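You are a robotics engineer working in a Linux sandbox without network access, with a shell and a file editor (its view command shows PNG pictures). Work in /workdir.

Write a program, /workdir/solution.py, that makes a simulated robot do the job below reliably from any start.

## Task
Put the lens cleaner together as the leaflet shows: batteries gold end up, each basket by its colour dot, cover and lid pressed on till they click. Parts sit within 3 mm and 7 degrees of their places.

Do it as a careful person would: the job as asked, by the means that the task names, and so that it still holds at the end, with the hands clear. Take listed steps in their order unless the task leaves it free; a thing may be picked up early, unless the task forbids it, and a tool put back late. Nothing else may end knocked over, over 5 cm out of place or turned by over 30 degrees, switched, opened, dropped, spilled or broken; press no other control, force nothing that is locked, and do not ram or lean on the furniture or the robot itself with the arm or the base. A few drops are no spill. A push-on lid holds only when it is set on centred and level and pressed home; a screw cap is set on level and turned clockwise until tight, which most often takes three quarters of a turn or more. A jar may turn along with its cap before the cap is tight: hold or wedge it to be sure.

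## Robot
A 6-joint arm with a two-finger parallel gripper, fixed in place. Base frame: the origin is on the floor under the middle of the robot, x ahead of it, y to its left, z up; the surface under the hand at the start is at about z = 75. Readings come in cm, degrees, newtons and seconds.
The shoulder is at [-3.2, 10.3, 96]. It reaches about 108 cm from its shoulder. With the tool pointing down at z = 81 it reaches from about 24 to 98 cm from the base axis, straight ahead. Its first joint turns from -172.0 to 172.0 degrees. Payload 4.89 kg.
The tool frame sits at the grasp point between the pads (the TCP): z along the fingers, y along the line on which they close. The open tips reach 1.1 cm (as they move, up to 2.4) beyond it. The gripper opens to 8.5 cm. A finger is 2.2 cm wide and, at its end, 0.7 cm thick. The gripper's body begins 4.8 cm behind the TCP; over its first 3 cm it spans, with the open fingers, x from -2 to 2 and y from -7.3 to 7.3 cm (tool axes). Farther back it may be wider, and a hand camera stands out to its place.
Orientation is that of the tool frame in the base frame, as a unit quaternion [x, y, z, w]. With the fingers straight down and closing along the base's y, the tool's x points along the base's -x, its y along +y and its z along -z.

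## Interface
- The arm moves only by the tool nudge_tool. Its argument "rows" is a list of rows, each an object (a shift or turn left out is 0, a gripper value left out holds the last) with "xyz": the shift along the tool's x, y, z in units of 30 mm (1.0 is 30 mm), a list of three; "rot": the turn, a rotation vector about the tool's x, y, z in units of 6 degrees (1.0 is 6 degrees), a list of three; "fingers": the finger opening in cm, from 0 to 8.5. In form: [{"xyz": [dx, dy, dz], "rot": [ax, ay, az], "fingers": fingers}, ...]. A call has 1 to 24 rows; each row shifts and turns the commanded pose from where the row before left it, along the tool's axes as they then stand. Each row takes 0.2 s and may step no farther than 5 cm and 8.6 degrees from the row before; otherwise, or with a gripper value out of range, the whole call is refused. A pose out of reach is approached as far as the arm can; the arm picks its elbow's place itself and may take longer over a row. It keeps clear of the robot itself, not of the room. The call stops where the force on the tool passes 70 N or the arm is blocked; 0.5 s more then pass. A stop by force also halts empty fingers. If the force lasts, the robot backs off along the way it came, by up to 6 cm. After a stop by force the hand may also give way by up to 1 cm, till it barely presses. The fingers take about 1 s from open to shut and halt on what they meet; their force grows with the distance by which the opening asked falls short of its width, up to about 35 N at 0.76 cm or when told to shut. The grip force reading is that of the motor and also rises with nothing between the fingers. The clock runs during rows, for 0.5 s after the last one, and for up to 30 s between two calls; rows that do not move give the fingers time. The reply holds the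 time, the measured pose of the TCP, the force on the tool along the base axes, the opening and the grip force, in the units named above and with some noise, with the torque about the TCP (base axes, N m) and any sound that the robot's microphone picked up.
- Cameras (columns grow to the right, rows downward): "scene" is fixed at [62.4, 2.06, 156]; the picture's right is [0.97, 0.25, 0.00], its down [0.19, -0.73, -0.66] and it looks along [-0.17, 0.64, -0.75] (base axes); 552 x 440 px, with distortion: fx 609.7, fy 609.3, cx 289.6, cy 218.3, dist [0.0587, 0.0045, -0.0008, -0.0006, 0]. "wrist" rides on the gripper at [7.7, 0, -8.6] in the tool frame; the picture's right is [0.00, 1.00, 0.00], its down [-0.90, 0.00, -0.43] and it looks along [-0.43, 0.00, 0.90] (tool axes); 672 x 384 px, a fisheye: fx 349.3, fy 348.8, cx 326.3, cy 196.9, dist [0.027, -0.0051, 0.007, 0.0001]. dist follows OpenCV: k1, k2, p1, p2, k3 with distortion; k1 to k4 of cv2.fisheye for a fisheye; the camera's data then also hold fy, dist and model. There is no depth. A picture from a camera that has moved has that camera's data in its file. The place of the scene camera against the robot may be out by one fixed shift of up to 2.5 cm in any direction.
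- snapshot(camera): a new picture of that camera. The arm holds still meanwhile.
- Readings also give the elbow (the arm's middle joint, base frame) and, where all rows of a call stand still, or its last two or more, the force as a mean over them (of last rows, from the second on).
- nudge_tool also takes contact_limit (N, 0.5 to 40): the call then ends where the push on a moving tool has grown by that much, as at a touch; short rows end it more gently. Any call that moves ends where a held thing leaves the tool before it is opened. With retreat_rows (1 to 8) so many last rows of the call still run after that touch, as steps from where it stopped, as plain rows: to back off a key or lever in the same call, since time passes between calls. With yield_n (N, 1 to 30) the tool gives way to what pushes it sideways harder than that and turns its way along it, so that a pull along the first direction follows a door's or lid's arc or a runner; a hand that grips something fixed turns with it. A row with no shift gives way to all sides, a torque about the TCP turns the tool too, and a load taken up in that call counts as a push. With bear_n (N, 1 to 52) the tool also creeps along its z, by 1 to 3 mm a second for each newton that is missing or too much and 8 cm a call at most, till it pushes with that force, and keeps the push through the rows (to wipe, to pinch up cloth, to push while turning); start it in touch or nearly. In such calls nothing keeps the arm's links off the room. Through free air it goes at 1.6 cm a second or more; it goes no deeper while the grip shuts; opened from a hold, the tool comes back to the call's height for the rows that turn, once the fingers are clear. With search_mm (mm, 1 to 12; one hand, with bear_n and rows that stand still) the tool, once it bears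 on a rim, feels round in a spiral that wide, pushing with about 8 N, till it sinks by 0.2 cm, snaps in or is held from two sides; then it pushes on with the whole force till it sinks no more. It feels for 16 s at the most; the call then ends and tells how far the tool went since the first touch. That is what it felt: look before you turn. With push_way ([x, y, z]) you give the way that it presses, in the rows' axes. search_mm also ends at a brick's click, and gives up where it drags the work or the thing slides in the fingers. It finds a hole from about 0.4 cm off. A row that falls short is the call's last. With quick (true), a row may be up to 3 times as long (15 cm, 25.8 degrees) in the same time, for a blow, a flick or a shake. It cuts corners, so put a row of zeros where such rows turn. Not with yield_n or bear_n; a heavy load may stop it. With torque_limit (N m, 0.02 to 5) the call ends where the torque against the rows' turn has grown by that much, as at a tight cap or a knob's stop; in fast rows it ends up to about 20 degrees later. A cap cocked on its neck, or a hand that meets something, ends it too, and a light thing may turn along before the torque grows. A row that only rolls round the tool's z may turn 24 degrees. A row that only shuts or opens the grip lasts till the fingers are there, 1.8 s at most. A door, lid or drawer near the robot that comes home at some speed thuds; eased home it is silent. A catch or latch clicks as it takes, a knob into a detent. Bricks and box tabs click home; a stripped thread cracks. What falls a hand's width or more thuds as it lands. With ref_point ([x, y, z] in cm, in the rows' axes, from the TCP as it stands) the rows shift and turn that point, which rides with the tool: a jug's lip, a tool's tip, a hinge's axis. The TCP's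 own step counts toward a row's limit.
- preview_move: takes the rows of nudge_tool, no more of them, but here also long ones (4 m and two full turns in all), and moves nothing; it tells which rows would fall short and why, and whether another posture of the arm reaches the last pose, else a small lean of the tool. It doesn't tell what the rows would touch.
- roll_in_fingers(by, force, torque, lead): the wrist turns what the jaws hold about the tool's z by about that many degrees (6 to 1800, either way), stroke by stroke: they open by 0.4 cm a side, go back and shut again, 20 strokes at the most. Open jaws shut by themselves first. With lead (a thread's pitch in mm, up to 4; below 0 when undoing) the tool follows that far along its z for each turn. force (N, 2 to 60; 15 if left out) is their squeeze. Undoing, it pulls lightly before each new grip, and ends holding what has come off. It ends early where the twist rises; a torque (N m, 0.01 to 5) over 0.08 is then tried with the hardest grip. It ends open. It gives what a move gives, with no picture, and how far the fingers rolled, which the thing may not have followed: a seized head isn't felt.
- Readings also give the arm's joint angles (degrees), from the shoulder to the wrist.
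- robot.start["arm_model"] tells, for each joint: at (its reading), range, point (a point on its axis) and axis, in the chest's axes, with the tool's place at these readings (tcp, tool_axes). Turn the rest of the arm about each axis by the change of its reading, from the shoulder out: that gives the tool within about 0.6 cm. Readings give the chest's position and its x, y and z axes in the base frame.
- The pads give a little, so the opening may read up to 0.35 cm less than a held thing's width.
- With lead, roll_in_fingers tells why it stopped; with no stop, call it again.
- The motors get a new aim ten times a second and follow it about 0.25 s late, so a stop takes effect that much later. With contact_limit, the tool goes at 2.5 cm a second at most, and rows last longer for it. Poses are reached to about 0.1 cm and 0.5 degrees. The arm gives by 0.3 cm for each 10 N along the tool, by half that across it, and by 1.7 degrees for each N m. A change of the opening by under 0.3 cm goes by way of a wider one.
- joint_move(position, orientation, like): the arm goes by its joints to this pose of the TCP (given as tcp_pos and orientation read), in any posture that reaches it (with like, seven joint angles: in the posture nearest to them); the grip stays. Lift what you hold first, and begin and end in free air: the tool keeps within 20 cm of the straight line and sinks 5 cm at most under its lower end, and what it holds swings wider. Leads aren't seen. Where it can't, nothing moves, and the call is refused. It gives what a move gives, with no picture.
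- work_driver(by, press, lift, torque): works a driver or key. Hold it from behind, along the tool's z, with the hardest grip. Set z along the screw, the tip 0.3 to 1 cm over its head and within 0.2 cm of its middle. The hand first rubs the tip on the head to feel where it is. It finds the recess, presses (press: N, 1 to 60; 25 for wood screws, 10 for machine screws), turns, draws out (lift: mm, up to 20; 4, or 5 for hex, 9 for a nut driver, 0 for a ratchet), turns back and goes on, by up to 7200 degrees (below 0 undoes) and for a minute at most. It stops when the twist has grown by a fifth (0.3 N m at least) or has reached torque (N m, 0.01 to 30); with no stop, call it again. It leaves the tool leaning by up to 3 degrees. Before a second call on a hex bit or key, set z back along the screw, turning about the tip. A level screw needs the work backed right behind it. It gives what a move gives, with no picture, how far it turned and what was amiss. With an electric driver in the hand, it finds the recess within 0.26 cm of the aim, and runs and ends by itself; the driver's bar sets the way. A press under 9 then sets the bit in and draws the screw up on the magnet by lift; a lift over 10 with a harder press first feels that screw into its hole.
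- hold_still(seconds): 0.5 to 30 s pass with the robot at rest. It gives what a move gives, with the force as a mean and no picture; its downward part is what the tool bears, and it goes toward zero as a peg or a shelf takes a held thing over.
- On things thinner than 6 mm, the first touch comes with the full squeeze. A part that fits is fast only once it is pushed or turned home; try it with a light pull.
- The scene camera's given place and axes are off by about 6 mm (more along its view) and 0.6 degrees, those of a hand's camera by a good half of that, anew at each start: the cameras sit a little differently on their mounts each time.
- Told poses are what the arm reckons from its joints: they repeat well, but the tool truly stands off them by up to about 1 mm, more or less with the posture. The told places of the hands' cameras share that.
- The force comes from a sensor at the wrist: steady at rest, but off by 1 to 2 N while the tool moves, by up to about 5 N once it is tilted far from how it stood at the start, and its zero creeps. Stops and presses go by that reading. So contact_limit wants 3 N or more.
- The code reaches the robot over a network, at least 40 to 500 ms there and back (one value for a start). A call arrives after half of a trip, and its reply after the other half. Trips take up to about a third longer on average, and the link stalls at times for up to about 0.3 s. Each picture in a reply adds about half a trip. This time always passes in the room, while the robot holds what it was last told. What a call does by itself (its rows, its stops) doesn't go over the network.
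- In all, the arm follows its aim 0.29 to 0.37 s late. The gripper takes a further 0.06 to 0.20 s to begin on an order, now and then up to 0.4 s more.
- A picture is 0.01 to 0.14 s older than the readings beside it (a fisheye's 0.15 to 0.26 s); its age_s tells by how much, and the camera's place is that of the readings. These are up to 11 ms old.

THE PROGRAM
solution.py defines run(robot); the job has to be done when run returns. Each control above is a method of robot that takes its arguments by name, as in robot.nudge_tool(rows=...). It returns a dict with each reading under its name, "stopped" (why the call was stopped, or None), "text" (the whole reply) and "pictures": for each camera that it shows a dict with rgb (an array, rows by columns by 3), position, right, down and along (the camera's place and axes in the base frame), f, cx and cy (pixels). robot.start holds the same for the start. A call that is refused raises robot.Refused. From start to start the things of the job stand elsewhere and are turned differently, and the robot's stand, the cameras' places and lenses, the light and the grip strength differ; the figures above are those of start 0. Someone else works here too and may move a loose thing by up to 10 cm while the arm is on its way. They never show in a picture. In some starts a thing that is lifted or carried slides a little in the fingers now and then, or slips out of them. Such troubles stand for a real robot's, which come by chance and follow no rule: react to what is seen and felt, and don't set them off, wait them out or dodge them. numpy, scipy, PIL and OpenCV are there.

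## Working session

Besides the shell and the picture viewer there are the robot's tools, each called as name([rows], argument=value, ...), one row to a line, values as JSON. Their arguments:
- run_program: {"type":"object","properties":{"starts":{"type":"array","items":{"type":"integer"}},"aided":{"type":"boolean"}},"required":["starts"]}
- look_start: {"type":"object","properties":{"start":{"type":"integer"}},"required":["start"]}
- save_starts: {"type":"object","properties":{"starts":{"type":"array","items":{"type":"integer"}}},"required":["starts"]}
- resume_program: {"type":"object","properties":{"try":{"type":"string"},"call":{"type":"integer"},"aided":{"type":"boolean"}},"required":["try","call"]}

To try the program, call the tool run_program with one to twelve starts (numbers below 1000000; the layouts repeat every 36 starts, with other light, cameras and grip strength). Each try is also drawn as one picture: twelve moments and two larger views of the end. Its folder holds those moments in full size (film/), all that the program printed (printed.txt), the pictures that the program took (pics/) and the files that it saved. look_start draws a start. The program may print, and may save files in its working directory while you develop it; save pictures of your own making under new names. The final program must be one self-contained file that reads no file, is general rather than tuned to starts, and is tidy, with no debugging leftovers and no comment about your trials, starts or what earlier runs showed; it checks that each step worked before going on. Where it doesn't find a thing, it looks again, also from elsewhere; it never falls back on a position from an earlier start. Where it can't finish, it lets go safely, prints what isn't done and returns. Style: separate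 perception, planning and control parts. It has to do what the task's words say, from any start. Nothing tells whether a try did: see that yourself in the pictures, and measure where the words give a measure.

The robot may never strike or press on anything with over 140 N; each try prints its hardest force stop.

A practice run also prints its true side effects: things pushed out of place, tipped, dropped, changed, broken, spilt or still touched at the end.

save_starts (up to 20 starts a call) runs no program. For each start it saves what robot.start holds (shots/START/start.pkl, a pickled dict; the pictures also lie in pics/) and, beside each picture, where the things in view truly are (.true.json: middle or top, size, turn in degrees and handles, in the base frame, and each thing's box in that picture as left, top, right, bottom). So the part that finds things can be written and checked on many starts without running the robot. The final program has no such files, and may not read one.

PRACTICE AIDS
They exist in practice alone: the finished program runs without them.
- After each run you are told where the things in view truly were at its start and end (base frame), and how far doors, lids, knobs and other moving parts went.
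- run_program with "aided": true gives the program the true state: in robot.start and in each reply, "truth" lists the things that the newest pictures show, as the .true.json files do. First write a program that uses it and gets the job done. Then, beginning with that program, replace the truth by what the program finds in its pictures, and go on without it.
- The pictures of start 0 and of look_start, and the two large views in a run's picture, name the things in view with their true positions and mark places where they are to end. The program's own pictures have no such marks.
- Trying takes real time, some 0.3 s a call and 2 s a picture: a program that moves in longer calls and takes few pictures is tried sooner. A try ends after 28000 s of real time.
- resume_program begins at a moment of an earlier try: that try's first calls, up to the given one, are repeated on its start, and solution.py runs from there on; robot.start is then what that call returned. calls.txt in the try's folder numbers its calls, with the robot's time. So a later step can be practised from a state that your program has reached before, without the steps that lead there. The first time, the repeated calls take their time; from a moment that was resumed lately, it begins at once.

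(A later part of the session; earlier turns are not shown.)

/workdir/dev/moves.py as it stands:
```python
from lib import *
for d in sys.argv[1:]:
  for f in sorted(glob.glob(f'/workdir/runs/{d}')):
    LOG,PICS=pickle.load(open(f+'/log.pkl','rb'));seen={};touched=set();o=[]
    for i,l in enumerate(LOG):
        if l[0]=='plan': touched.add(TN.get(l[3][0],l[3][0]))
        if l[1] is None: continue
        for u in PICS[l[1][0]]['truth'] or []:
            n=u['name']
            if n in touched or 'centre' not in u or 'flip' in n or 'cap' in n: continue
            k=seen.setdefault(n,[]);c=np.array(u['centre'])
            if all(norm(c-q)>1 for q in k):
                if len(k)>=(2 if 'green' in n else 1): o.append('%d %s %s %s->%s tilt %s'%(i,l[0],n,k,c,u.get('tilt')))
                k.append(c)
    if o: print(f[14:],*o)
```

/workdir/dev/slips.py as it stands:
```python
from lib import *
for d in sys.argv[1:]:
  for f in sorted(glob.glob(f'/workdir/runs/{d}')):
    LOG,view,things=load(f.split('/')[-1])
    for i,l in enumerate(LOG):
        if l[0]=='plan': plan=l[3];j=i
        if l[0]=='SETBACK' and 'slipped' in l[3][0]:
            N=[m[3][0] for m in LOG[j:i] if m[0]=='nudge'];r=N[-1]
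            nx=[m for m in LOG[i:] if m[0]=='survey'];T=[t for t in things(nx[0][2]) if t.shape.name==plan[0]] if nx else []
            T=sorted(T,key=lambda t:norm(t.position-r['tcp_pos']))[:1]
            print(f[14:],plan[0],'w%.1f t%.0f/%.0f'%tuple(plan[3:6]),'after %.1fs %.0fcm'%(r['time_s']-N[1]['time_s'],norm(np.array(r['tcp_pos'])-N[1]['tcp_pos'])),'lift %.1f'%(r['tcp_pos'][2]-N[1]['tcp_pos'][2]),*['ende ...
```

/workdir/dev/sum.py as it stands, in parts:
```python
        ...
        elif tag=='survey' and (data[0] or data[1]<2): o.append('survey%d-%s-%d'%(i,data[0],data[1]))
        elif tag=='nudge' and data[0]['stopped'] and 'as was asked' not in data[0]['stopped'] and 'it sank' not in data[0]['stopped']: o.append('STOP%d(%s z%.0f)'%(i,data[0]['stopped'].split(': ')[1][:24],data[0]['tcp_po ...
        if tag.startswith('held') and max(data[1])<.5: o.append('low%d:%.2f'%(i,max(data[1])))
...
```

run_program(starts=[2,3,5,7,8,9,11,12,13,16,17,18], aided=true)

```text
start 2: the program ran to its end; ended at 259 s after 123 calls; force stops 0; side effects: none; picture: runs/011_start2/film.png
truly, at the start (base frame, cm): lens cleaner housing middle [49.2, 51.7, 77.0], turned -124.0 degrees; green battery middle [67.1, 35.1, 77.5], turned -120.0 degrees; green battery middle [73.6, 55.4, 77.5], turned 144.0 degrees; rinsing tank middle [38.0, 58.2, 76.8], turned -94.0 degrees; red lens basket middle [34.2, 68.7, 77.2], turned 123.0 degrees; blue lens basket middle [40.0, 69.7, 77.2], turned 91.0 degrees; battery cover middle [56.5, 61.1, 76.6], turned -98.0 degrees; tank lid middle [48.9, 69.7, 76.6], turned 126.0 degrees; second lens cleaner parts board middle [58.9, 42.2, 75.9], turned -53.0 degrees; first lens cleaner parts board middle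 [42.6, 68.4, 75.4], turned -45.0 degrees; pump head middle [85.0, 43.4, 99.8], slid to -0.0 (shut 0.0, open 1.3); screw pump middle [85.2, 43.3, 86.5], turned -38.0 degrees; lens cleaner leaflet middle [66.4, 79.9, 88.3], turned -45.0 degrees; lens solution bottle middle [85.2, 43.3, 85.6], turned -38.0 degrees
truly, at the end (base frame, cm): lens cleaner housing middle [49.3, 51.7, 77.0], turned -124.0 degrees; rinsing tank middle [50.5, 53.4, 78.2], turned -124.0 degrees; battery cover middle [47.1, 48.5, 79.4], turned -125.0 degrees; tank lid middle [50.5, 53.4, 79.7], turned 56.0 degrees; second lens cleaner parts board middle [58.9, 42.2, 75.9], turned -53.0 degrees; first lens cleaner parts board middle [42.6, 68.4, 75.4], turned -45.0 degrees; lens cleaner leaflet middle [66.4, 79.9, 88.3], turned -45.0 degrees; pump head middle [85.0, 43.4, 99.8], slid to -0.0 (shut 0.0, open 1.3); screw pump middle [85.2, 43.3, 86.5], turned -38.0 degrees; lens solution bottle middle [85.2, 43.3, 85.6], turned -38.0 degrees; funnel middle [40.3, 86.9, 78.1], turned -5.0 degrees; blue flip lid middle [92.2, 61.7, 83.7], turned to -0.0 degrees (shut 0.0, open 150.0)
truly, parts that move: pump head slides from 0 (shut) to 13 (open) mm: -0 at the start, -0 to -0 on the way, -0 at the end; blue flip lid turns from 0 (shut) to 150 (open) degrees: -0 at the start, -0 to -0 on the way, -0 at the end; blue flip lid turns from 0 (shut) to 150 (open) degrees: -0 at the start, -0 to -0 on the way, -0 at the end; blue flip lid turns from 0 (shut) to 150 (open) degrees: -0 at the start, -0 to -0 on the way, -0 at the end; pink flip lid turns from 0 (shut) to 150 (open) degrees: -0 at the start, -0 to -0 on the way, -0 at the end
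The lens cleaner is put together.

start 3: the program ran to its end; ended at 309 s after 128 calls; force stops 0; side effects: none; picture: runs/011_start3/film.png
truly, at the start (base frame, cm): lens cleaner housing middle [64.5, 67.7, 77.0], turned 34.0 degrees; green battery middle [76.3, 56.4, 78.3], turned -65.0 degrees; green battery middle [66.6, 35.3, 77.5], turned 33.0 degrees; rinsing tank middle [55.7, 49.0, 76.2], turned 144.0 degrees; red lens basket middle [39.3, 68.6, 76.4], turned 171.0 degrees; blue lens basket middle [49.5, 66.0, 77.2], turned -48.0 degrees; battery cover middle [79.1, 51.7, 77.4], turned 176.0 degrees; tank lid middle [54.1, 75.3, 76.6], turned -179.0 degrees
truly, at the end (base frame, cm): lens cleaner housing middle [64.5, 67.7, 77.0], turned 34.0 degrees; rinsing tank middle [62.8, 66.5, 78.2], turned -146.0 degrees; battery cover middle [67.6, 69.8, 79.4], turned -145.0 degrees; tank lid middle [62.8, 66.5, 79.7], turned -146.0 degrees; first lens cleaner parts board middle [49.6, 75.5, 75.4], turned -45.0 degrees; second lens cleaner parts board middle [72.8, 53.6, 75.9], turned -60.0 degrees; lens cleaner leaflet middle [75.2, 91.6, 88.3], turned -39.0 degrees; pump head middle [92.0, 50.5, 99.8], slid to -0.0 (shut 0.0, open 1.3); screw pump middle [92.2, 50.4, 86.5], turned -38.0 degrees; lens solution bottle middle [92.2, 50.4, 85.6], turned -38.0 degrees; blue-capped travel bottle middle [94.3, 72.5, 79.0], turned -35.0 degrees; funnel middle [47.4, 94.0, 78.1], turned -5.0 degrees; blue flip lid middle [99.2, 68.8, 83.7], turned to -0.0 degrees (shut 0.0, open 150.0); bottle cap middle [99.3, 68.8, 82.4], turned -70.0 degrees; blue-capped travel bottle middle [99.3, 68.8, 79.0], turned -70.0 degrees
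truly, parts that move: pump head slides from 0 (shut) to 13 (open) mm: -0 at the start, -0 to -0 on the way, -0 at the end; blue flip lid turns from 0 (shut) to 150 (open) degrees: -0 at the start, -0 to -0 on the way, -0 at the end; blue flip lid turns from 0 (shut) to 150 (open) degrees: -0 at the start, -0 to -0 on the way, -0 at the end; blue flip lid turns from 0 (shut) to 150 (open) degrees: -0 at the start, -0 to -0 on the way, -0 at the end; top desk drawer slides from 0 (shut) to 390 (open) mm: 0 at the start, 0 to 0 on the way, 0 at the end
The lens cleaner is put together.

start 5: the program ran to its end; ended at 295 s after 152 calls; force stops 0; side effects: none; picture: runs/011_start5/film.png
truly, at the start (base frame, cm): lens cleaner housing middle [63.7, 52.7, 77.0], turned 137.0 degrees; green battery middle [82.4, 34.3, 77.5], turned 91.0 degrees; green battery middle [76.3, 61.5, 77.5], turned -86.0 degrees; rinsing tank middle [45.3, 61.0, 76.2], turned 129.0 degrees; red lens basket middle [46.6, 68.2, 77.2], turned 28.0 degrees; blue lens basket middle [57.7, 61.8, 77.2], turned -49.0 degrees; battery cover middle [73.1, 56.6, 76.6], turned 18.0 degrees; tank lid middle [64.3, 70.2, 76.6], turned 151.0 degrees
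truly, at the end (base frame, cm): lens cleaner housing middle [63.8, 52.7, 77.0], turned 137.0 degrees; rinsing tank middle [65.4, 51.2, 78.2], turned -43.0 degrees; battery cover middle [61.0, 55.2, 79.4], turned -43.0 degrees; tank lid middle [65.4, 51.2, 79.7], turned 137.0 degrees; second lens cleaner parts board middle [79.1, 46.1, 75.9], turned -45.0 degrees; first lens cleaner parts board middle [55.6, 67.2, 75.4], turned -48.0 degrees; pump head middle [99.1, 43.4, 99.8], slid to -0.0 (shut 0.0, open 1.3); screw pump middle [99.3, 43.3, 86.5], turned -38.0 degrees; lens cleaner leaflet middle [83.3, 82.4, 88.3], turned -46.0 degrees; lens solution bottle middle [99.3, 43.3, 85.6], turned -38.0 degrees; funnel middle [54.5, 86.9, 78.1], turned -5.0 degrees; blue flip lid middle [101.4, 65.4, 83.7], turned to -0.0 degrees (shut 0.0, open 150.0); bottle cap middle [101.4, 65.4, 82.4], turned -35.0 degrees; blue-capped travel bottle middle [101.4, 65.4, 79.0], turned -35.0 degrees
truly, parts that move: pump head slides from 0 (shut) to 13 (open) mm: -0 at the start, -0 to -0 on the way, -0 at the end; blue flip lid turns from 0 (shut) to 150 (open) degrees: -0 at the start, -0 to -0 on the way, -0 at the end; blue flip lid turns from 0 (shut) to 150 (open) degrees: -0 at the start, -0 to -0 on the way, -0 at the end; blue flip lid turns from 0 (shut) to 150 (open) degrees: -0 at the start, -0 to -0 on the way, -0 at the end
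Setback: the blue basket slipped out of the fingers.
The lens cleaner is put together.

start 7: the program ran to its end; ended at 310 s after 153 calls; force stops 0; side effects: none; picture: runs/011_start7/film.png
truly, at the start (base frame, cm): lens cleaner housing middle [62.7, 65.5, 77.0], turned -171.0 degrees; green battery middle [77.5, 50.7, 78.3], turned -16.0 degrees; green battery middle [56.2, 57.0, 77.5], turned -163.0 degrees; rinsing tank middle [48.6, 77.0, 77.0], turned -125.0 degrees; red lens basket middle [38.3, 65.4, 76.4], turned -128.0 degrees; blue lens basket middle [46.5, 84.3, 76.7], turned -20.0 degrees; battery cover middle [71.6, 57.5, 77.4], turned 65.0 degrees; tank lid middle [58.3, 76.0, 76.6], turned -128.0 degrees; first lens cleaner parts board middle [49.6, 75.5, 75.4], turned -45.0 degrees; second lens cleaner parts board middle [72.0, 49.1, 75.9], turned -31.0 degrees
truly, at the end (base frame, cm): lens cleaner housing middle [62.6, 65.6, 77.0], turned -171.0 degrees; rinsing tank middle [64.8, 66.0, 78.2], turned -171.0 degrees; battery cover middle [58.9, 65.0, 79.4], turned 9.0 degrees; tank lid middle [64.8, 66.0, 79.7], turned -171.0 degrees; first lens cleaner parts board middle [49.6, 75.5, 75.4], turned -45.0 degrees; second lens cleaner parts board middle [72.0, 49.1, 75.9], turned -31.0 degrees; lens cleaner leaflet middle [73.1, 91.4, 88.3], turned -49.0 degrees; pump head middle [92.0, 50.5, 99.8], slid to -0.0 (shut 0.0, open 1.3); blue flip lid middle [94.3, 72.5, 83.7], turned to -0.0 degrees (shut 0.0, open 150.0); bottle cap middle [94.3, 72.5, 82.4], turned -35.0 degrees; lens solution bottle middle [92.2, 50.4, 85.6], turned -38.0 degrees; blue-capped travel bottle middle [94.3, 72.5, 79.0],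 turned -35.0 degrees; funnel middle [47.4, 94.0, 78.1], turned -5.0 degrees; blue flip lid middle [99.2, 68.8, 83.7], turned to -0.0 degrees (shut 0.0, open 150.0); bottle cap middle [99.3, 68.8, 82.4], turned -70.0 degrees; blue-capped travel bottle middle [99.3, 68.8, 79.0], turned -70.0 degrees
truly, parts that move: pump head slides from 0 (shut) to 13 (open) mm: -0 at the start, -0 to -0 on the way, -0 at the end; blue flip lid turns from 0 (shut) to 150 (open) degrees: -0 at the start, -0 to -0 on the way, -0 at the end; blue flip lid turns from 0 (shut) to 150 (open) degrees: -0 at the start, -0 to -0 on the way, -0 at the end; blue flip lid turns from 0 (shut) to 150 (open) degrees: -0 at the start, -0 to -0 on the way, -0 at the end; pink flip lid turns from 0 (shut) to 150 (open) degrees: -0 at the start, -0 to -0 on the way, -0 at the end
Setback: the blue basket is not on its seat.
The lens cleaner is put together.

start 8: the program ran to its end; ended at 294 s after 132 calls; force stops 0; side effects: none; picture: runs/011_start8/film.png
truly, at the start (base frame, cm): lens cleaner housing middle [65.5, 46.6, 77.0], turned -64.0 degrees; green battery middle [50.8, 62.9, 78.3], turned 121.0 degrees; green battery middle [70.2, 57.4, 77.5], turned -54.0 degrees; rinsing tank middle [53.4, 39.9, 76.2], turned -87.0 degrees; red lens basket middle [46.3, 65.4, 76.4], turned 148.0 degrees; blue lens basket middle [48.8, 54.3, 77.2], turned 74.0 degrees; battery cover middle [75.6, 33.0, 77.4], turned -59.0 degrees; tank lid middle [59.5, 64.7, 76.6], turned -44.0 degrees; second lens cleaner parts board middle [74.6, 32.0, 75.9], turned -36.0 degrees
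truly, at the end (base frame, cm): lens cleaner housing middle [65.5, 46.6, 77.0], turned -64.0 degrees; rinsing tank middle [64.5, 48.4, 78.2], turned -64.0 degrees; battery cover middle [67.1, 43.2, 79.4], turned -64.0 degrees; tank lid middle [64.5, 48.4, 79.7], turned 116.0 degrees; first lens cleaner parts board middle [55.0, 59.9, 75.4], turned -44.0 degrees; second lens cleaner parts board middle [74.6, 32.0, 75.9], turned -36.0 degrees; lens cleaner leaflet middle [77.1, 72.6, 88.3], turned -40.0 degrees; screw pump middle [95.8, 32.7, 86.5], turned -38.0 degrees; blue flip lid middle [97.8, 54.7, 83.7], turned to -0.0 degrees (shut 0.0, open 150.0); bottle cap middle [97.8, 54.8, 82.4], turned -35.0 degrees; lens solution bottle middle [95.8, 32.7, 85.6], turned -38.0 degrees; funnel middle [51.0, 76.3, 78.1], turned -5.0 degrees; blue-capped travel bottle middle [97.8, 54.8, 79.0], turned -35.0 degrees; blue flip lid middle [102.8, 51.0, 83.7], turned to -0.0 degrees (shut 0.0, open 150.0); bottle cap middle [102.8, 51.1, 82.4], turned -70.0 degrees; blue-capped travel bottle middle [102.8, 51.1, 79.0], turned -70.0 degrees
truly, parts that move: pump head slides from 0 (shut) to 13 (open) mm: -0 at the start, -0 to -0 on the way, -0 at the end; pink flip lid turns from 0 (shut) to 150 (open) degrees: -0 at the start, -0 to -0 on the way, -0 at the end; blue flip lid turns from 0 (shut) to 150 (open) degrees: -0 at the start, -0 to -0 on the way, -0 at the end; blue flip lid turns from 0 (shut) to 150 (open) degrees: -0 at the start, -0 to -0 on the way, -0 at the end; blue flip lid turns from 0 (shut) to 150 (open) degrees: -0 at the start, -0 to -0 on the way, -0 at the end; middle desk drawer slides from 0 (shut) to 390 (open) mm: 0 at the start, 0 to 0 on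 the way, 0 at the end; top desk drawer slides from 0 (shut) to 390 (open) mm: 0 at the start, 0 to 0 on the way, 0 at the end
The lens cleaner is put together.

start 9: the program ran to its end; ended at 225 s after 121 calls; force stops 0; side effects: none; picture: runs/011_start9/film.png
truly, at the start (base frame, cm): lens cleaner housing middle [53.1, 42.2, 77.0], turned -16.0 degrees; green battery middle [72.9, 56.6, 77.5], turned -178.0 degrees; green battery middle [48.7, 52.5, 78.3], turned 166.0 degrees; rinsing tank middle [62.4, 53.7, 76.2], turned -43.0 degrees; red lens basket middle [41.7, 47.0, 76.4], turned -99.0 degrees; blue lens basket middle [49.0, 59.8, 77.2], turned 127.0 degrees; battery cover middle [82.8, 47.2, 76.6], turned -122.0 degrees; tank lid middle [58.5, 61.9, 76.6], turned 76.0 degrees
truly, at the end (base frame, cm): lens cleaner housing middle [53.1, 42.2, 77.0], turned -16.0 degrees; rinsing tank middle [51.1, 42.8, 78.2], turned -16.0 degrees; battery cover middle [56.7, 41.1, 79.4], turned 164.0 degrees; tank lid middle [51.1, 42.8, 79.7], turned -16.0 degrees; first lens cleaner parts board middle [49.6, 61.4, 75.4], turned -45.0 degrees; second lens cleaner parts board middle [70.4, 34.2, 75.9], turned -49.0 degrees; pump head middle [92.0, 36.3, 99.8], slid to -0.0 (shut 0.0, open 1.3); screw pump middle [92.2, 36.2, 86.5], turned -38.0 degrees; funnel middle [47.4, 79.8, 78.1], turned -5.0 degrees; lens cleaner leaflet middle [75.8, 76.1, 88.3], turned -49.0 degrees; lens solution bottle middle [92.2, 36.2, 85.6], turned -38.0 degrees
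truly, parts that move: pump head slides from 0 (shut) to 13 (open) mm: -0 at the start, -0 to -0 on the way, -0 at the end; blue flip lid turns from 0 (shut) to 150 (open) degrees: -0 at the start, -0 to -0 on the way, -0 at the end; blue flip lid turns from 0 (shut) to 150 (open) degrees: -0 at the start, -0 to -0 on the way, -0 at the end; blue flip lid turns from 0 (shut) to 150 (open) degrees: -0 at the start, -0 to -0 on the way, -0 at the end; pink flip lid turns from 0 (shut) to 150 (open) degrees: -0 at the start, -0 to -0 on the way, -0 at the end
The lens cleaner is put together.

start 11: the program ran to its end; ended at 278 s after 141 calls; force stops 0; side effects: none; picture: runs/011_start11/film.png
truly, at the start (base frame, cm): lens cleaner housing middle [57.6, 60.5, 77.0], turned -45.0 degrees; green battery middle [63.7, 67.7, 77.5], turned 92.0 degrees; green battery middle [58.4, 47.5, 78.3], turned -143.0 degrees; rinsing tank middle [49.3, 55.9, 76.2], turned -44.0 degrees; red lens basket middle [34.9, 74.1, 76.4], turned -37.0 degrees; blue lens basket middle [47.4, 64.2, 77.2], turned 166.0 degrees; battery cover middle [81.2, 56.2, 76.6], turned -165.0 degrees; tank lid middle [56.1, 77.1, 76.3], turned -45.0 degrees; pump head middle [88.5, 46.9, 99.8], slid to -0.0 (shut 0.0, open 1.3); second lens cleaner parts board middle [66.7, 48.2, 75.9], turned -49.0 degrees; screw pump middle [88.7, 46.8, 86.5], turned -38.0 degrees
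truly, at the end (base frame, cm): lens cleaner housing middle [57.6, 60.5, 77.0], turned -45.0 degrees; rinsing tank middle [56.2, 62.0, 78.2], turned -45.0 degrees; battery cover middle [60.3, 57.8, 79.4], turned 135.0 degrees; tank lid middle [56.2, 62.0, 79.7], turned -45.0 degrees; first lens cleaner parts board middle [46.2, 71.7, 75.4], turned -46.0 degrees; second lens cleaner parts board middle [66.7, 48.2, 75.9], turned -49.0 degrees; lens cleaner leaflet middle [71.7, 87.2, 88.3], turned -37.0 degrees; screw pump middle [88.7, 46.8, 86.5], turned -38.0 degrees; funnel middle [43.9, 90.4, 78.1], turned -5.0 degrees; blue flip lid middle [90.7, 68.9, 83.7], turned to -0.0 degrees (shut 0.0, open 150.0); bottle cap middle [90.8, 68.9, 82.4], turned -35.0 degrees; lens solution bottle middle [88.7, 46.8, 85.6], turned -38.0 degrees; blue-capped travel bottle middle [90.8, 68.9, 79.0], turned -35.0 degrees; blue flip lid middle [95.7, 65.2, 83.7], turned to -0.0 degrees (shut 0.0, open 150.0); bottle cap middle [95.7, 65.2, 82.4], turned -70.0 degrees; blue-capped travel bottle middle [95.7, 65.2, 79.0], turned -70.0 degrees
truly, parts that move: pump head slides from 0 (shut) to 13 (open) mm: -0 at the start, -0 to -0 on the way, -0 at the end; blue flip lid turns from 0 (shut) to 150 (open) degrees: -0 at the start, -0 to -0 on the way, -0 at the end; blue flip lid turns from 0 (shut) to 150 (open) degrees: -0 at the start, -0 to -0 on the way, -0 at the end; blue flip lid turns from 0 (shut) to 150 (open) degrees: -0 at the start, -0 to -0 on the way, -0 at the end; middle desk drawer slides from 0 (shut) to 390 (open) mm: 0 at the start, 0 to 0 on the way, 0 at the end
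The lens cleaner is put together.

start 12: the program ran to its end; ended at 307 s after 140 calls; force stops 0; side effects: none; picture: runs/011_start12/film.png
truly, at the start (base frame, cm): lens cleaner housing middle [58.5, 53.0, 77.0], turned -46.0 degrees; green battery middle [78.6, 36.6, 77.5], turned 175.0 degrees; green battery middle [66.8, 32.8, 78.3], turned 118.0 degrees; rinsing tank middle [54.4, 44.3, 76.2], turned 129.0 degrees; red lens basket middle [46.1, 66.1, 77.2], turned -122.0 degrees; blue lens basket middle [52.7, 61.2, 77.2], turned 29.0 degrees; battery cover middle [65.9, 59.3, 76.6], turned 60.0 degrees; tank lid middle [57.3, 67.7, 76.4], turned 147.0 degrees; first lens cleaner parts board middle [46.1, 64.3, 75.4], turned -46.0 degrees; second lens cleaner parts board middle [68.4, 42.6, 75.9], turned -45.0 degrees; funnel middle [43.8, 83.4, 78.1], turned -5.0 degrees
truly, at the end (base frame, cm): lens cleaner housing middle [58.5, 53.0, 77.0], turned -46.0 degrees; rinsing tank middle [57.1, 54.5, 78.2], turned 134.0 degrees; battery cover middle [61.1, 50.2, 79.4], turned 133.0 degrees; tank lid middle [57.1, 54.5, 79.7], turned -46.0 degrees; second lens cleaner parts board middle [68.4, 42.6, 75.9], turned -45.0 degrees; first lens cleaner parts board middle [46.1, 64.3, 75.4], turned -46.0 degrees; lens cleaner leaflet middle [70.5, 78.4, 88.3], turned -46.0 degrees; pump head middle [88.5, 39.9, 99.8], slid to -0.0 (shut 0.0, open 1.3); screw pump middle [88.7, 39.8, 86.5], turned -38.0 degrees; lens solution bottle middle [88.7, 39.8, 85.6], turned -38.0 degrees; blue flip lid middle [90.7, 61.9, 83.7], turned to -0.0 degrees (shut 0.0, open 150.0); bottle cap middle [90.7, 61.9, 82.4], turned -35.0 degrees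; blue-capped travel bottle middle [90.7, 61.9, 79.0], turned -35.0 degrees; blue flip lid middle [95.7, 58.2, 83.7], turned to -0.0 degrees (shut 0.0, open 150.0); funnel middle [43.8, 83.4, 78.1], turned -5.0 degrees
truly, parts that move: pump head slides from 0 (shut) to 13 (open) mm: -0 at the start, -0 to -0 on the way, -0 at the end; pink flip lid turns from 0 (shut) to 150 (open) degrees: -0 at the start, -0 to -0 on the way, -0 at the end; blue flip lid turns from 0 (shut) to 150 (open) degrees: -0 at the start, -0 to -0 on the way, -0 at the end; blue flip lid turns from 0 (shut) to 150 (open) degrees: -0 at the start, -0 to -0 on the way, -0 at the end; blue flip lid turns from 0 (shut) to 150 (open) degrees: -0 at the start, -0 to -0 on the way, -0 at the end; top desk drawer slides from 0 (shut) to 390 (open) mm: 0 at the start, 0 to 0 on the way, 0 at the end
Setback: the battery cover is not where it was.
The lens cleaner is put together.

start 13: the program ran to its end; ended at 335 s after 141 calls; force stops 0; side effects: none; picture: runs/011_start13/film.png
truly, at the start (base frame, cm): lens cleaner housing middle [71.8, 53.4, 77.0], turned -45.0 degrees; green battery middle [76.4, 31.7, 77.5], turned 88.0 degrees; green battery middle [66.3, 42.0, 77.5], turned 128.0 degrees; rinsing tank middle [55.5, 54.4, 76.9], turned -166.0 degrees; red lens basket middle [54.4, 72.1, 76.4], turned 49.0 degrees; blue lens basket middle [62.7, 64.2, 77.2], turned 40.0 degrees; battery cover middle [83.5, 53.6, 77.2], turned -146.0 degrees; tank lid middle [68.2, 68.1, 76.6], turned 59.0 degrees
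truly, at the end (base frame, cm): lens cleaner housing middle [71.7, 53.4, 77.0], turned -45.0 degrees; rinsing tank middle [70.2, 54.9, 78.2], turned 135.0 degrees; battery cover middle [74.4, 50.7, 79.4], turned 135.0 degrees; tank lid middle [70.2, 54.9, 79.7], turned -45.0 degrees; first lens cleaner parts board middle [60.4, 63.8, 75.4], turned -46.0 degrees; lens cleaner leaflet middle [83.0, 78.0, 88.3], turned -45.0 degrees; second lens cleaner parts board middle [85.4, 43.4, 75.9], turned -32.0 degrees; funnel middle [58.0, 83.4, 78.1], turned -5.0 degrees; lens solution bottle middle [102.8, 39.7, 85.6], turned -38.0 degrees; blue flip lid middle [109.9, 58.1, 83.7], turned to -0.0 degrees (shut 0.0, open 150.0); bottle cap middle [109.9, 58.1, 82.4], turned -70.0 degrees; blue-capped travel bottle middle [109.9, 58.1, 79.0], turned -70.0 degrees
truly, parts that move: pump head slides from 0 (shut) to 13 (open) mm: -0 at the start, -0 to -0 on the way, -0 at the end; blue flip lid turns from 0 (shut) to 150 (open) degrees: -0 at the start, -0 to -0 on the way, -0 at the end; blue flip lid turns from 0 (shut) to 150 (open) degrees: -0 at the start, -0 to -0 on the way, -0 at the end; blue flip lid turns from 0 (shut) to 150 (open) degrees: -0 at the start, -0 to -0 on the way, -0 at the end; pink flip lid turns from 0 (shut) to 150 (open) degrees: -0 at the start, -0 to -0 on the way, -0 at the end; top desk drawer slides from 0 (shut) to 390 (open) mm: 0 at the start, 0 to 0 on the way, 0 at the end
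Setback: the blue basket is not where it was.
The lens cleaner is put together.

start 16: the program ran to its end; ended at 322 s after 147 calls; force stops 0; side effects: none; picture: runs/011_start16/film.png
truly, at the start (base frame, cm): lens cleaner housing middle [35.0, 47.2, 77.0], turned -43.0 degrees; green battery middle [60.3, 30.5, 78.3], turned 107.0 degrees; green battery middle [76.1, 38.0, 77.5], turned -134.0 degrees; rinsing tank middle [47.8, 41.7, 76.2], turned -159.0 degrees; red lens basket middle [36.5, 61.4, 77.2], turned -73.0 degrees; blue lens basket middle [41.9, 53.5, 77.2], turned 11.0 degrees; battery cover middle [57.4, 57.0, 76.6], turned 41.0 degrees; tank lid middle [47.8, 69.2, 76.6], turned -75.0 degrees; first lens cleaner parts board middle [44.5, 61.6, 75.4], turned -49.0 degrees; second lens cleaner parts board middle [61.4, 38.0, 75.9], turned -34.0 degrees
truly, at the end (base frame, cm): lens cleaner housing middle [35.0, 47.2, 77.0], turned -43.0 degrees; rinsing tank middle [33.5, 48.7, 78.2], turned 137.0 degrees; battery cover middle [37.8, 44.6, 79.4], turned -43.0 degrees; tank lid middle [33.5, 48.7, 79.7], turned 137.0 degrees; first lens cleaner parts board middle [44.5, 61.6, 75.4], turned -49.0 degrees; second lens cleaner parts board middle [61.4, 38.0, 75.9], turned -34.0 degrees; funnel middle [40.3, 79.9, 78.1], turned -5.0 degrees; lens cleaner leaflet middle [67.9, 75.1, 88.3], turned -50.0 degrees
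truly, parts that move: pump head slides from 0 (shut) to 13 (open) mm: -0 at the start, -0 to -0 on the way, -0 at the end; blue flip lid turns from 0 (shut) to 150 (open) degrees: -0 at the start, -0 to -0 on the way, -0 at the end; blue flip lid turns from 0 (shut) to 150 (open) degrees: -0 at the start, -0 to -0 on the way, -0 at the end; blue flip lid turns from 0 (shut) to 150 (open) degrees: -0 at the start, -0 to -0 on the way, -0 at the end
The lens cleaner is put together.

start 17: the program ran to its end; ended at 258 s after 137 calls; force stops 0; side effects: none; picture: runs/011_start17/film.png
truly, at the start (base frame, cm): lens cleaner housing middle [61.2, 49.5, 77.0], turned -68.0 degrees; green battery middle [83.1, 43.7, 78.3], turned 50.0 degrees; green battery middle [91.9, 54.1, 77.5], turned -141.0 degrees; rinsing tank middle [47.9, 54.7, 76.2], turned 175.0 degrees; red lens basket middle [60.4, 68.0, 77.2], turned -16.0 degrees; blue lens basket middle [57.1, 61.8, 77.2], turned -160.0 degrees; battery cover middle [71.7, 58.9, 76.6], turned 165.0 degrees; tank lid middle [67.7, 69.2, 76.4], turned -58.0 degrees
truly, at the end (base frame, cm): lens cleaner housing middle [61.2, 49.5, 77.0], turned -68.0 degrees; battery cover middle [62.6, 46.0, 79.4], turned 112.0 degrees; tank lid middle [60.4, 51.5, 79.7], turned -68.0 degrees; first lens cleaner parts board middle [56.7, 68.4, 75.4], turned -45.0 degrees; second lens cleaner parts board middle [80.0, 40.7, 75.9], turned -43.0 degrees; pump head middle [99.1, 43.4, 99.8], slid to -0.0 (shut 0.0, open 1.3); screw pump middle [99.3, 43.3, 86.5], turned -38.0 degrees; lens cleaner leaflet middle [83.8, 83.4, 88.3], turned -51.0 degrees; funnel middle [54.5, 86.9, 78.1],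 turned -5.0 degrees; lens solution bottle middle [99.3, 43.3, 85.6], turned -38.0 degrees
truly, parts that move: pump head slides from 0 (shut) to 13 (open) mm: -0 at the start, -0 to -0 on the way, -0 at the end; blue flip lid turns from 0 (shut) to 150 (open) degrees: -0 at the start, -0 to -0 on the way, -0 at the end; blue flip lid turns from 0 (shut) to 150 (open) degrees: -0 at the start, -0 to -0 on the way, -0 at the end; blue flip lid turns from 0 (shut) to 150 (open) degrees: -0 at the start, -0 to -0 on the way, -0 at the end
The lens cleaner is put together.

start 18: the program ran to its end; ended at 224 s after 116 calls; force stops 0; side effects: none; picture: runs/011_start18/film.png
truly, at the start (base frame, cm): lens cleaner housing middle [61.5, 64.1, 77.0], turned 85.0 degrees; green battery middle [48.7, 59.8, 77.5], turned 167.0 degrees; green battery middle [60.8, 49.1, 77.5], turned -93.0 degrees; rinsing tank middle [52.2, 52.9, 76.2], turned 95.0 degrees; red lens basket middle [41.4, 73.3, 77.2], turned 42.0 degrees; blue lens basket middle [49.4, 71.2, 77.2], turned -18.0 degrees; battery cover middle [75.2, 55.9, 77.4], turned 85.0 degrees; tank lid middle [53.3, 83.6, 76.6], turned 84.0 degrees
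truly, at the end (base frame, cm): lens cleaner housing middle [61.5, 64.1, 77.0], turned 85.0 degrees; rinsing tank middle [61.4, 62.0, 78.2], turned 85.0 degrees; battery cover middle [61.9, 67.8, 79.4], turned 85.0 degrees; tank lid middle [61.4, 62.0, 79.7], turned 85.0 degrees; second lens cleaner parts board middle [75.5, 56.2, 75.9], turned -44.0 degrees; first lens cleaner parts board middle [49.6, 75.5, 75.4], turned -45.0 degrees; pump head middle [92.0, 50.5, 99.8], slid to -0.0 (shut 0.0, open 1.3); screw pump middle [92.2, 50.3, 86.5], turned -38.0 degrees; lens solution bottle middle [92.2, 50.3, 85.6], turned -38.0 degrees; lens cleaner leaflet middle [70.8, 93.2, 88.3], turned -48.0 degrees; blue flip lid middle [94.3, 72.4, 83.7], turned to -0.0 degrees (shut 0.0, open 150.0); bottle cap middle [94.3, 72.4, 82.4], turned -35.0 degrees; blue-capped travel bottle middle [94.3, 72.4, 79.0], turned -35.0 degrees; blue flip lid middle [99.3, 68.7, 83.7], turned to -0.0 degrees (shut 0.0, open 150.0); bottle cap middle [99.3, 68.7, 82.4], turned -70.0 degrees; funnel middle [47.4, 94.0, 78.1], turned -5.0 degrees
truly, parts that move: pump head slides from 0 (shut) to 13 (open) mm: -0 at the start, -0 to -0 on the way, -0 at the end; blue flip lid turns from 0 (shut) to 150 (open) degrees: -0 at the start, -0 to -0 on the way, -0 at the end; blue flip lid turns from 0 (shut) to 150 (open) degrees: -0 at the start, -0 to -0 on the way, -0 at the end; blue flip lid turns from 0 (shut) to 150 (open) degrees: -0 at the start, -0 to -0 on the way, -0 at the end
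The lens cleaner is put together.
```

```bash
cd /workdir && sed -i "s/and 'as was asked' not in data\[0\]\['stopped'\]/and 'as was asked' not in data[0]['stopped'] and 'it sank' not in data[0]['stopped']/" dev/sum.py && python dev/sum.py '011_*'; python dev/moves.py '011_*' | grep -v 'case lid'; python dev/slips.py '011_*'
```

```text
011_start11 | 17 green -0.1 | 35 green 0.1 | 53 slate 1.3 1.3 S(0.08 0.1) | 84 mint 0.1 | 102 red 0.0 | 120 blue -0.0 | 138 teal>T c7 t11/25 | 152 teal 0.5 0.2
011_start12 | 17 green -0.1 | 35 green -0.1 low-conf51:0.48 !!52 er is not where it was | 70 slate -0.1 | 91 mint held2(0.2 0) -0.2 | 109 red -0.0 | 127 blue -0.1 | 148 teal c4 t23/25 held1(0.2 0) 0.5 0.1
011_start13 | 17 green -0.1 | 35 green 0.1 | 53 slate 1.2 0.0 | 81 mint 0.1 | 99 red -0.0 low-conf115:0.03 !!116 et is not where it was | 134 blue 0.7 -0.0 | 159 teal 0.2
011_start16 | 17 green 0.1 | 35 green -0.0 | 53 slate 0.1 | 74 mint 0.7 0.0 | 99 red 0.0 | 117 blue -0.0 | 136 teal | 166 teal 0.2
011_start17 | 17 green 0.1 | 35 green -0.0 | 53 slate held2(0.1 0) -0.0 | 74 mint held2(0.2 0) 0.0 | 93 red 0.0 | 111 blue 1.2 1.2 S(0.03 0.6) | 139 teal>T c6 t9/16 | 153 teal held2(0.1 0) 0.2
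011_start18 | 17 green 0.1 | 35 green 0.1 | 53 slate 0.1 | 74 mint 0.0 | 92 red 0.0 | 110 blue -0.0 | 128 teal 0.2
011_start2 | 17 green -0.0 | 35 green -0.1 | 53 slate 0.1 | 74 mint 0.8 0.8 S(0.13 0.1) | 102 red 0.1 | 120 blue 0.0 | 138 teal 0.3
011_start3 | 17 green 0.0 | 35 green -0.0 | 53 slate 1.3 1.3 S(0.09 0.1) | 84 mint 0.7 held2(0.2 1) -0.1 | 109 red -0.0 | 127 blue 0.0 | 145 teal 0.2
011_start5 | 17 green -0.1 | 35 green 0.0 | 53 slate 1.2 1.2 S(0.08 0.1) | 84 mint -0.0 | 103 red -0.0 | 121 blue STOP126(the held thing left the  z86) !!127 ped out of the fingers | 145 blue -0.0 | 163 teal c3 t16/16 0.6 0.6 S(0.14 0.1)
011_start7 | 19 green 0.1 | 37 green -0.0 low-seat51:0.54 | 55 slate 0.1 | 76 mint held2(0.2 1) -0.1 | 94 red -0.0 | 112 blue c4 t32/55 1.1 1.0 S(0.18 0.4) low-seat137:0.00 !!138 ket is not on its seat | 164 teal 0.4 0.5 S(0.13 0.1)
011_start8 | 17 green 0.1 | 35 green 0.1 | 53 slate 0.0 | 74 mint 0.1 | 92 red 0.8 0.8 S(0.09 0.5) | 120 blue 0.1 | 139 teal 0.6 0.6 S(0.09 0.1)
011_start9 | 17 green 0.0 | 35 green 0.1 | 53 slate 0.1 | 74 mint held1(0.1 0) -0.0 | 92 red -0.0 | 110 blue 0.0 | 128 teal 0.4 0.0
011_start13 115 confirm blue lens basket [array([62.7, 64.2, 77.2])]->[55.8 59.5 77.2] tilt 0
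011_start5 blue basket w2.5 t0/1 after 3.9s 8cm lift 6.7 ended 3.5 cm off, z 77.2 up 1.00
```

```bash
cd /workdir; ls; wc -l src/*.py
```

```text
dev
pics
runs
shots
solution.py
src
start0
  136 src/00_geometry.py
  194 src/10_shapes.py
  160 src/20_views.py
  222 src/21_fit.py
  173 src/22_find.py
   76 src/23_ground.py
  159 src/24_scene.py
   82 src/30_body.py
  325 src/31_plan.py
   75 src/40_arm.py
  277 src/41_task.py
 1879 total
```

```bash
cd /workdir; cat src/41_task.py
```

```text
# =============================================================================
# Control: the job
# =============================================================================

TOUCH, PRESS, FIRM_PRESS = 6.0, 16.0, 30.0   # newtons


class Assembler:
    MOST_SETBACKS, MOST_ACTIONS = 4, 70

    def __init__(self, robot):
        self.robot, self.arm, self.scene = robot, Arm(robot), Scene()
        self.planner = Planner(Kinematics(robot.start), self.scene)
        self.plan = None   # the transfer in hand

    def run(self):
        setbacks, lost = 0, True
        for _ in range(self.MOST_ACTIONS):
            try:
                if lost:
                    self.survey(setbacks)
                    lost = False
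                elif self.scene.held:
                    self.put()
                elif self.scene.unpressed:
                    self.press_home(self.scene.unpressed[0])
                elif self.scene.next_seats:
                    self.pick()
                else:
                    break
            except Setback as setback:
                print(f"Setback: {setback}.")
                trace("SETBACK", None, None, str(setback))
                setbacks, lost = setbacks + 1, True
                if setbacks > self.MOST_SETBACKS:
                    break
        self.finish()

    # ----- moving and looking -----

    def travel(self, target, fingers=None):
        openings = (self.arm.opening,) if fingers is None else (self.arm.opening, fingers)
        route = self.planner.route(self.arm.aim, target, openings, self.scene.held)
        if route is None:
            raise Setback("there is no clear way for the hand")
        arrived = self.arm.follow(route, fingers)
        self.check_grip()
        if not arrived:
            raise Setback("the arm was stopped on its way")

    def check_grip(self):
        if self.scene.held and self.arm.opening < self.plan.grasp.width - 0.45:
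            name, self.scene.held = self.scene.held.shape.name, None
            raise Setback(f"the {name} slipped out of the fingers")

    def look(self, load=None):
        picture = self.robot.snapshot(camera="wrist")["pictures"]["wrist"]
        return View(picture, self.scene.mount, self.scene.mount.tool_at(picture, self.arm.tool), self.arm.opening, load)

    def rise(self, height):
        self.arm.follow([self.planner.above(self.arm.aim, height)], stride=2.5)

    def locate_work(self):
        """Finds the work in the fixed camera's picture, swinging the arm out of the way if need be."""
        centre = work_centre(View(self.robot.start["pictures"]["scene"]))
        for swing in (-40, 80):
            if centre is None:
                self.travel(self.planner.swung(self.arm.aim, swing))
                centre = work_centre(View(self.robot.snapshot(camera="scene")["pictures"]["scene"]))
        if centre is None:
            raise Setback("the parts are not in sight")
        return centre

    def survey(self, variation):
        """Looks at the table from several places, and from more of them while something is missing."""
        self.rise(31 if self.scene.centre is None else 14)
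        self.check_grip()
        if self.scene.centre is None:
            self.scene.centre = self.locate_work()
        views = []
        for tools in self.planner.survey_rounds(variation):
            for tool in tools:
                self.travel(tool, None if self.scene.held else FULL_OPENING)
                views.append(self.look(self.scene.held))
                trace("look", views[-1], [])
            self.scene.survey(views)
            trace("survey", views[4], self.scene.things, [s.name for s in self.scene.missing], len(self.scene.boards), self.scene.centre)
            if self.scene.all_found:
                return
        if not self.scene.housing:
            raise Setback("the housing is not in sight")

    # ----- taking a part -----

    def plan_transfer(self):
        seats = self.scene.next_seats
        plan = self.plan = self.planner.next_transfer(seats)
        if plan.part is None:
            trouble = "is not in sight" if seats[0].shape in self.scene.missing else "cannot be taken where it lies"
            raise Setback(f"the {seats[0].shape.name} {trouble}")
        return plan

    def approach(self):
        """Brings the open hand over the next part, and plans its transfer on a close look."""
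        plan = self.plan_transfer()
        for _ in range(3):
            self.travel(backed_off(plan.pick.tool, HOVER), plan.pick.opening)
            if not self.scene.confirm(self.look(), plan.part):
                raise Setback(f"the {plan.part.shape.name} is not where it was")
            earlier, plan = plan, self.plan_transfer()
            if close_together(earlier.pick.tool, plan.pick.tool):
                break
        self.travel(backed_off(plan.pick.tool, HOVER - 1), plan.pick.opening)

    def pick(self):
        try:
            self.approach()
            self.grip()
        except Setback:
            self.planner.failed += [self.plan.pick.tool] if self.plan.part else []
            raise
        self.arm.shift(3 * Z, stride=1.5)
        self.check_grip()

    def grip(self):
        plan = self.plan
        name = plan.part.shape.name
        trace("plan", None, None, name, bool(plan.seat), plan.cost, plan.grasp.width, angle(plan.pick.tool[:3, 2], -Z), angle(plan.put.tool[:3, 2], -Z))
        if not self.arm.follow([plan.pick.tool], stride=0.4, contact_limit=TOUCH):
            if norm(step_between(self.arm.tool, plan.pick.tool)[:3]) > 0.35:
                self.draw_back()
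                raise Setback(f"the fingers met something on their way to the {name}")
            self.arm.shift(0.12 * Z)
        self.arm.set_fingers(plan.grasp.width - 1.0)
        if abs(self.arm.opening - plan.grasp.width) > 0.4:
            self.let_go(plan.pick.opening)
            raise Setback(f"the fingers did not get a proper hold of the {name}")
        self.scene.loose.remove(plan.part)
        self.scene.held = gripped(self.look(), Thing(plan.part.shape, plan.pick.part), self.scene.screens())

    def draw_back(self):
        self.arm.follow([backed_off(self.arm.aim, HOVER)], stride=1.5)

    def let_go(self, opening):
        self.arm.set_fingers(opening)
        self.scene.held = None
        self.draw_back()

    # ----- putting a part in its place -----

    @property
    def grasp(self):
        return Grasp(inverse(self.scene.held.pose), self.plan.grasp.width)

    def put(self):
        if not (self.plan.seat and self.put_on_seat(self.plan.seat)):
            self.plan.seat = None
            self.put_on_table()

    def watch_held(self):
        """Takes a picture and notes how the part sits in the fingers; None if that cannot be made out."""
        self.check_grip()
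        view = self.look()
        held = still_held(view, self.scene.held)
        self.scene.held = held or self.scene.held
        return view if held else None

    def line_up(self, seat):
        """Brings the held part just over its seat. Gives the way to put it there, or None if there is none."""
        put = self.planner.reach_seat(seat, self.grasp)
        for _ in range(4):
            if put.cost > self.plan.put.cost + 8:
                return None
            self.travel(self.planner.over_seat(seat, put, seat.entry + 1.0))
            view = self.watch_held()
            if view is None:
                return None
            if not self.scene.confirm(view, self.scene.housing):
                raise Setback("the housing is not where it was")
            earlier, put = put, self.planner.reach_seat(seat, self.grasp)
            if put.tool is not None and close_together(earlier.tool, put.tool):
                self.arm.follow([self.planner.over_seat(seat, put, seat.entry + 0.4)])
                return put
        return None

    def lower(self, seat, put, feel):
        """Lowers the part into its seat, feeling round for the opening if told to. False if it is held up."""
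        home = self.planner.over_seat(seat, put, 0)
        drop = put.tool[2, 3] - home[2, 3]

        def is_in():
            return self.arm.tool[2, 3] - home[2, 3] < max(drop + 0.3, 0.38) or seat.clicks and self.clicked

        self.arm.follow([put.tool if drop > 0.1 else shifted(home, -0.3 * Z)], stride=0.2, contact_limit=TOUCH)
        self.check_grip()
        trace("lowered", None, None, step_between(home, self.arm.tool), drop)
        if feel and not is_in():
            self.arm.press_down(TOUCH, search_mm=3)
            trace("searched", None, None, step_between(home, self.arm.tool))
        if seat.clicks and is_in():
            self.arm.press_down(PRESS)
            trace("pressed", None, None, step_between(home, self.arm.tool), self.arm.sounds)
        return is_in()

    @property
    def clicked(self):
        return "snap" in self.arm.sounds or "click" in self.arm.sounds

    def put_on_seat(self, seat):
        """Fits the held part; False if that cannot be done with the hold that the fingers have."""
        self.arm.sounds = ""
        for attempt in range(4):
            put = self.line_up(seat)
            if put is None:
                return False
            if self.lower(seat, put, feel=attempt > 0):
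                self.let_go(put.opening)
                self.check_seated(seat)
                self.scene.unpressed += [seat] * (seat.clicks and not self.clicked)
                return True
            self.arm.shift((self.planner.over_seat(seat, put, seat.entry + 1.0)[2, 3] - self.arm.aim[2, 3]) * Z, stride=0.5)
        return False

    def check_seated(self, seat):
        others = [other for other in self.scene.filled if other is not seat]
        self.scene.set_filled(others + [seat])
        view = self.look()
        if not (self.scene.confirm(view, self.scene.housing) and self.scene.shows_seated(view, seat)):
            self.scene.set_filled(others)
            raise Setback(f"the {seat.shape.name} is not on its seat")

    def press_home(self, seat):
        """Presses on a part with the finger tips."""
        top = self.planner.reach_top(seat)
        if top.tool is None:
            raise Setback(f"the top of the {seat.shape.name} is out of reach")
        self.travel(shifted(top.tool, HOVER * Z), top.opening)
        if not self.scene.confirm(self.look(), self.scene.housing):
            raise Setback("the housing is not where it was")
        self.arm.follow([shifted(top.tool, -0.3 * Z)], stride=0.25, contact_limit=TOUCH)
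        self.arm.press_down(FIRM_PRESS if seat.clicks else TOUCH)
        self.draw_back()
        self.scene.unpressed.remove(seat)
        self.check_seated(seat)

    def put_on_table(self):
        """Sets the held part down on a free spot, to be taken anew."""
        put = self.planner.reach_table(self.scene.held.shape, self.grasp, self.plan.put.part[:3, 3])
        if put.tool is None:
            raise Setback(f"there is no room to put the {self.scene.held.shape.name} down")
        self.travel(shifted(put.tool, 2 * Z))
        self.watch_held()
        self.arm.follow([shifted(put.part @ self.grasp.tool, 1.2 * Z)])
        self.set_down(1.7)

    def set_down(self, depth):
        """Lowers the held part till it touches, and lets go."""
        self.arm.shift(-depth * Z, stride=0.2, contact_limit=TOUCH - 2)
        self.check_grip()
        self.scene.loose.append(settled(self.scene.held.moved(self.arm.tool), self.scene.boards))
        self.let_go(self.arm.opening + 1.2)

    def finish(self):
        """Frees the hand, takes it clear of the work, and tells what is left undone."""
        for action in (self.put_on_table, lambda: self.set_down(self.arm.tool[2, 3] - TABLE_Z)):
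            with suppress(Setback):
                if self.scene.held:
                    action()
        with suppress(Setback):
            self.rise(22)
        undone = [seat.shape.name for step in STEPS for seat in step
                  if seat not in self.scene.filled or seat in self.scene.unpressed]
        print(f"Not done: {', '.join(undone)}." if undone else "The lens cleaner is put together.")


def run(robot):
    Assembler(robot).run()
```

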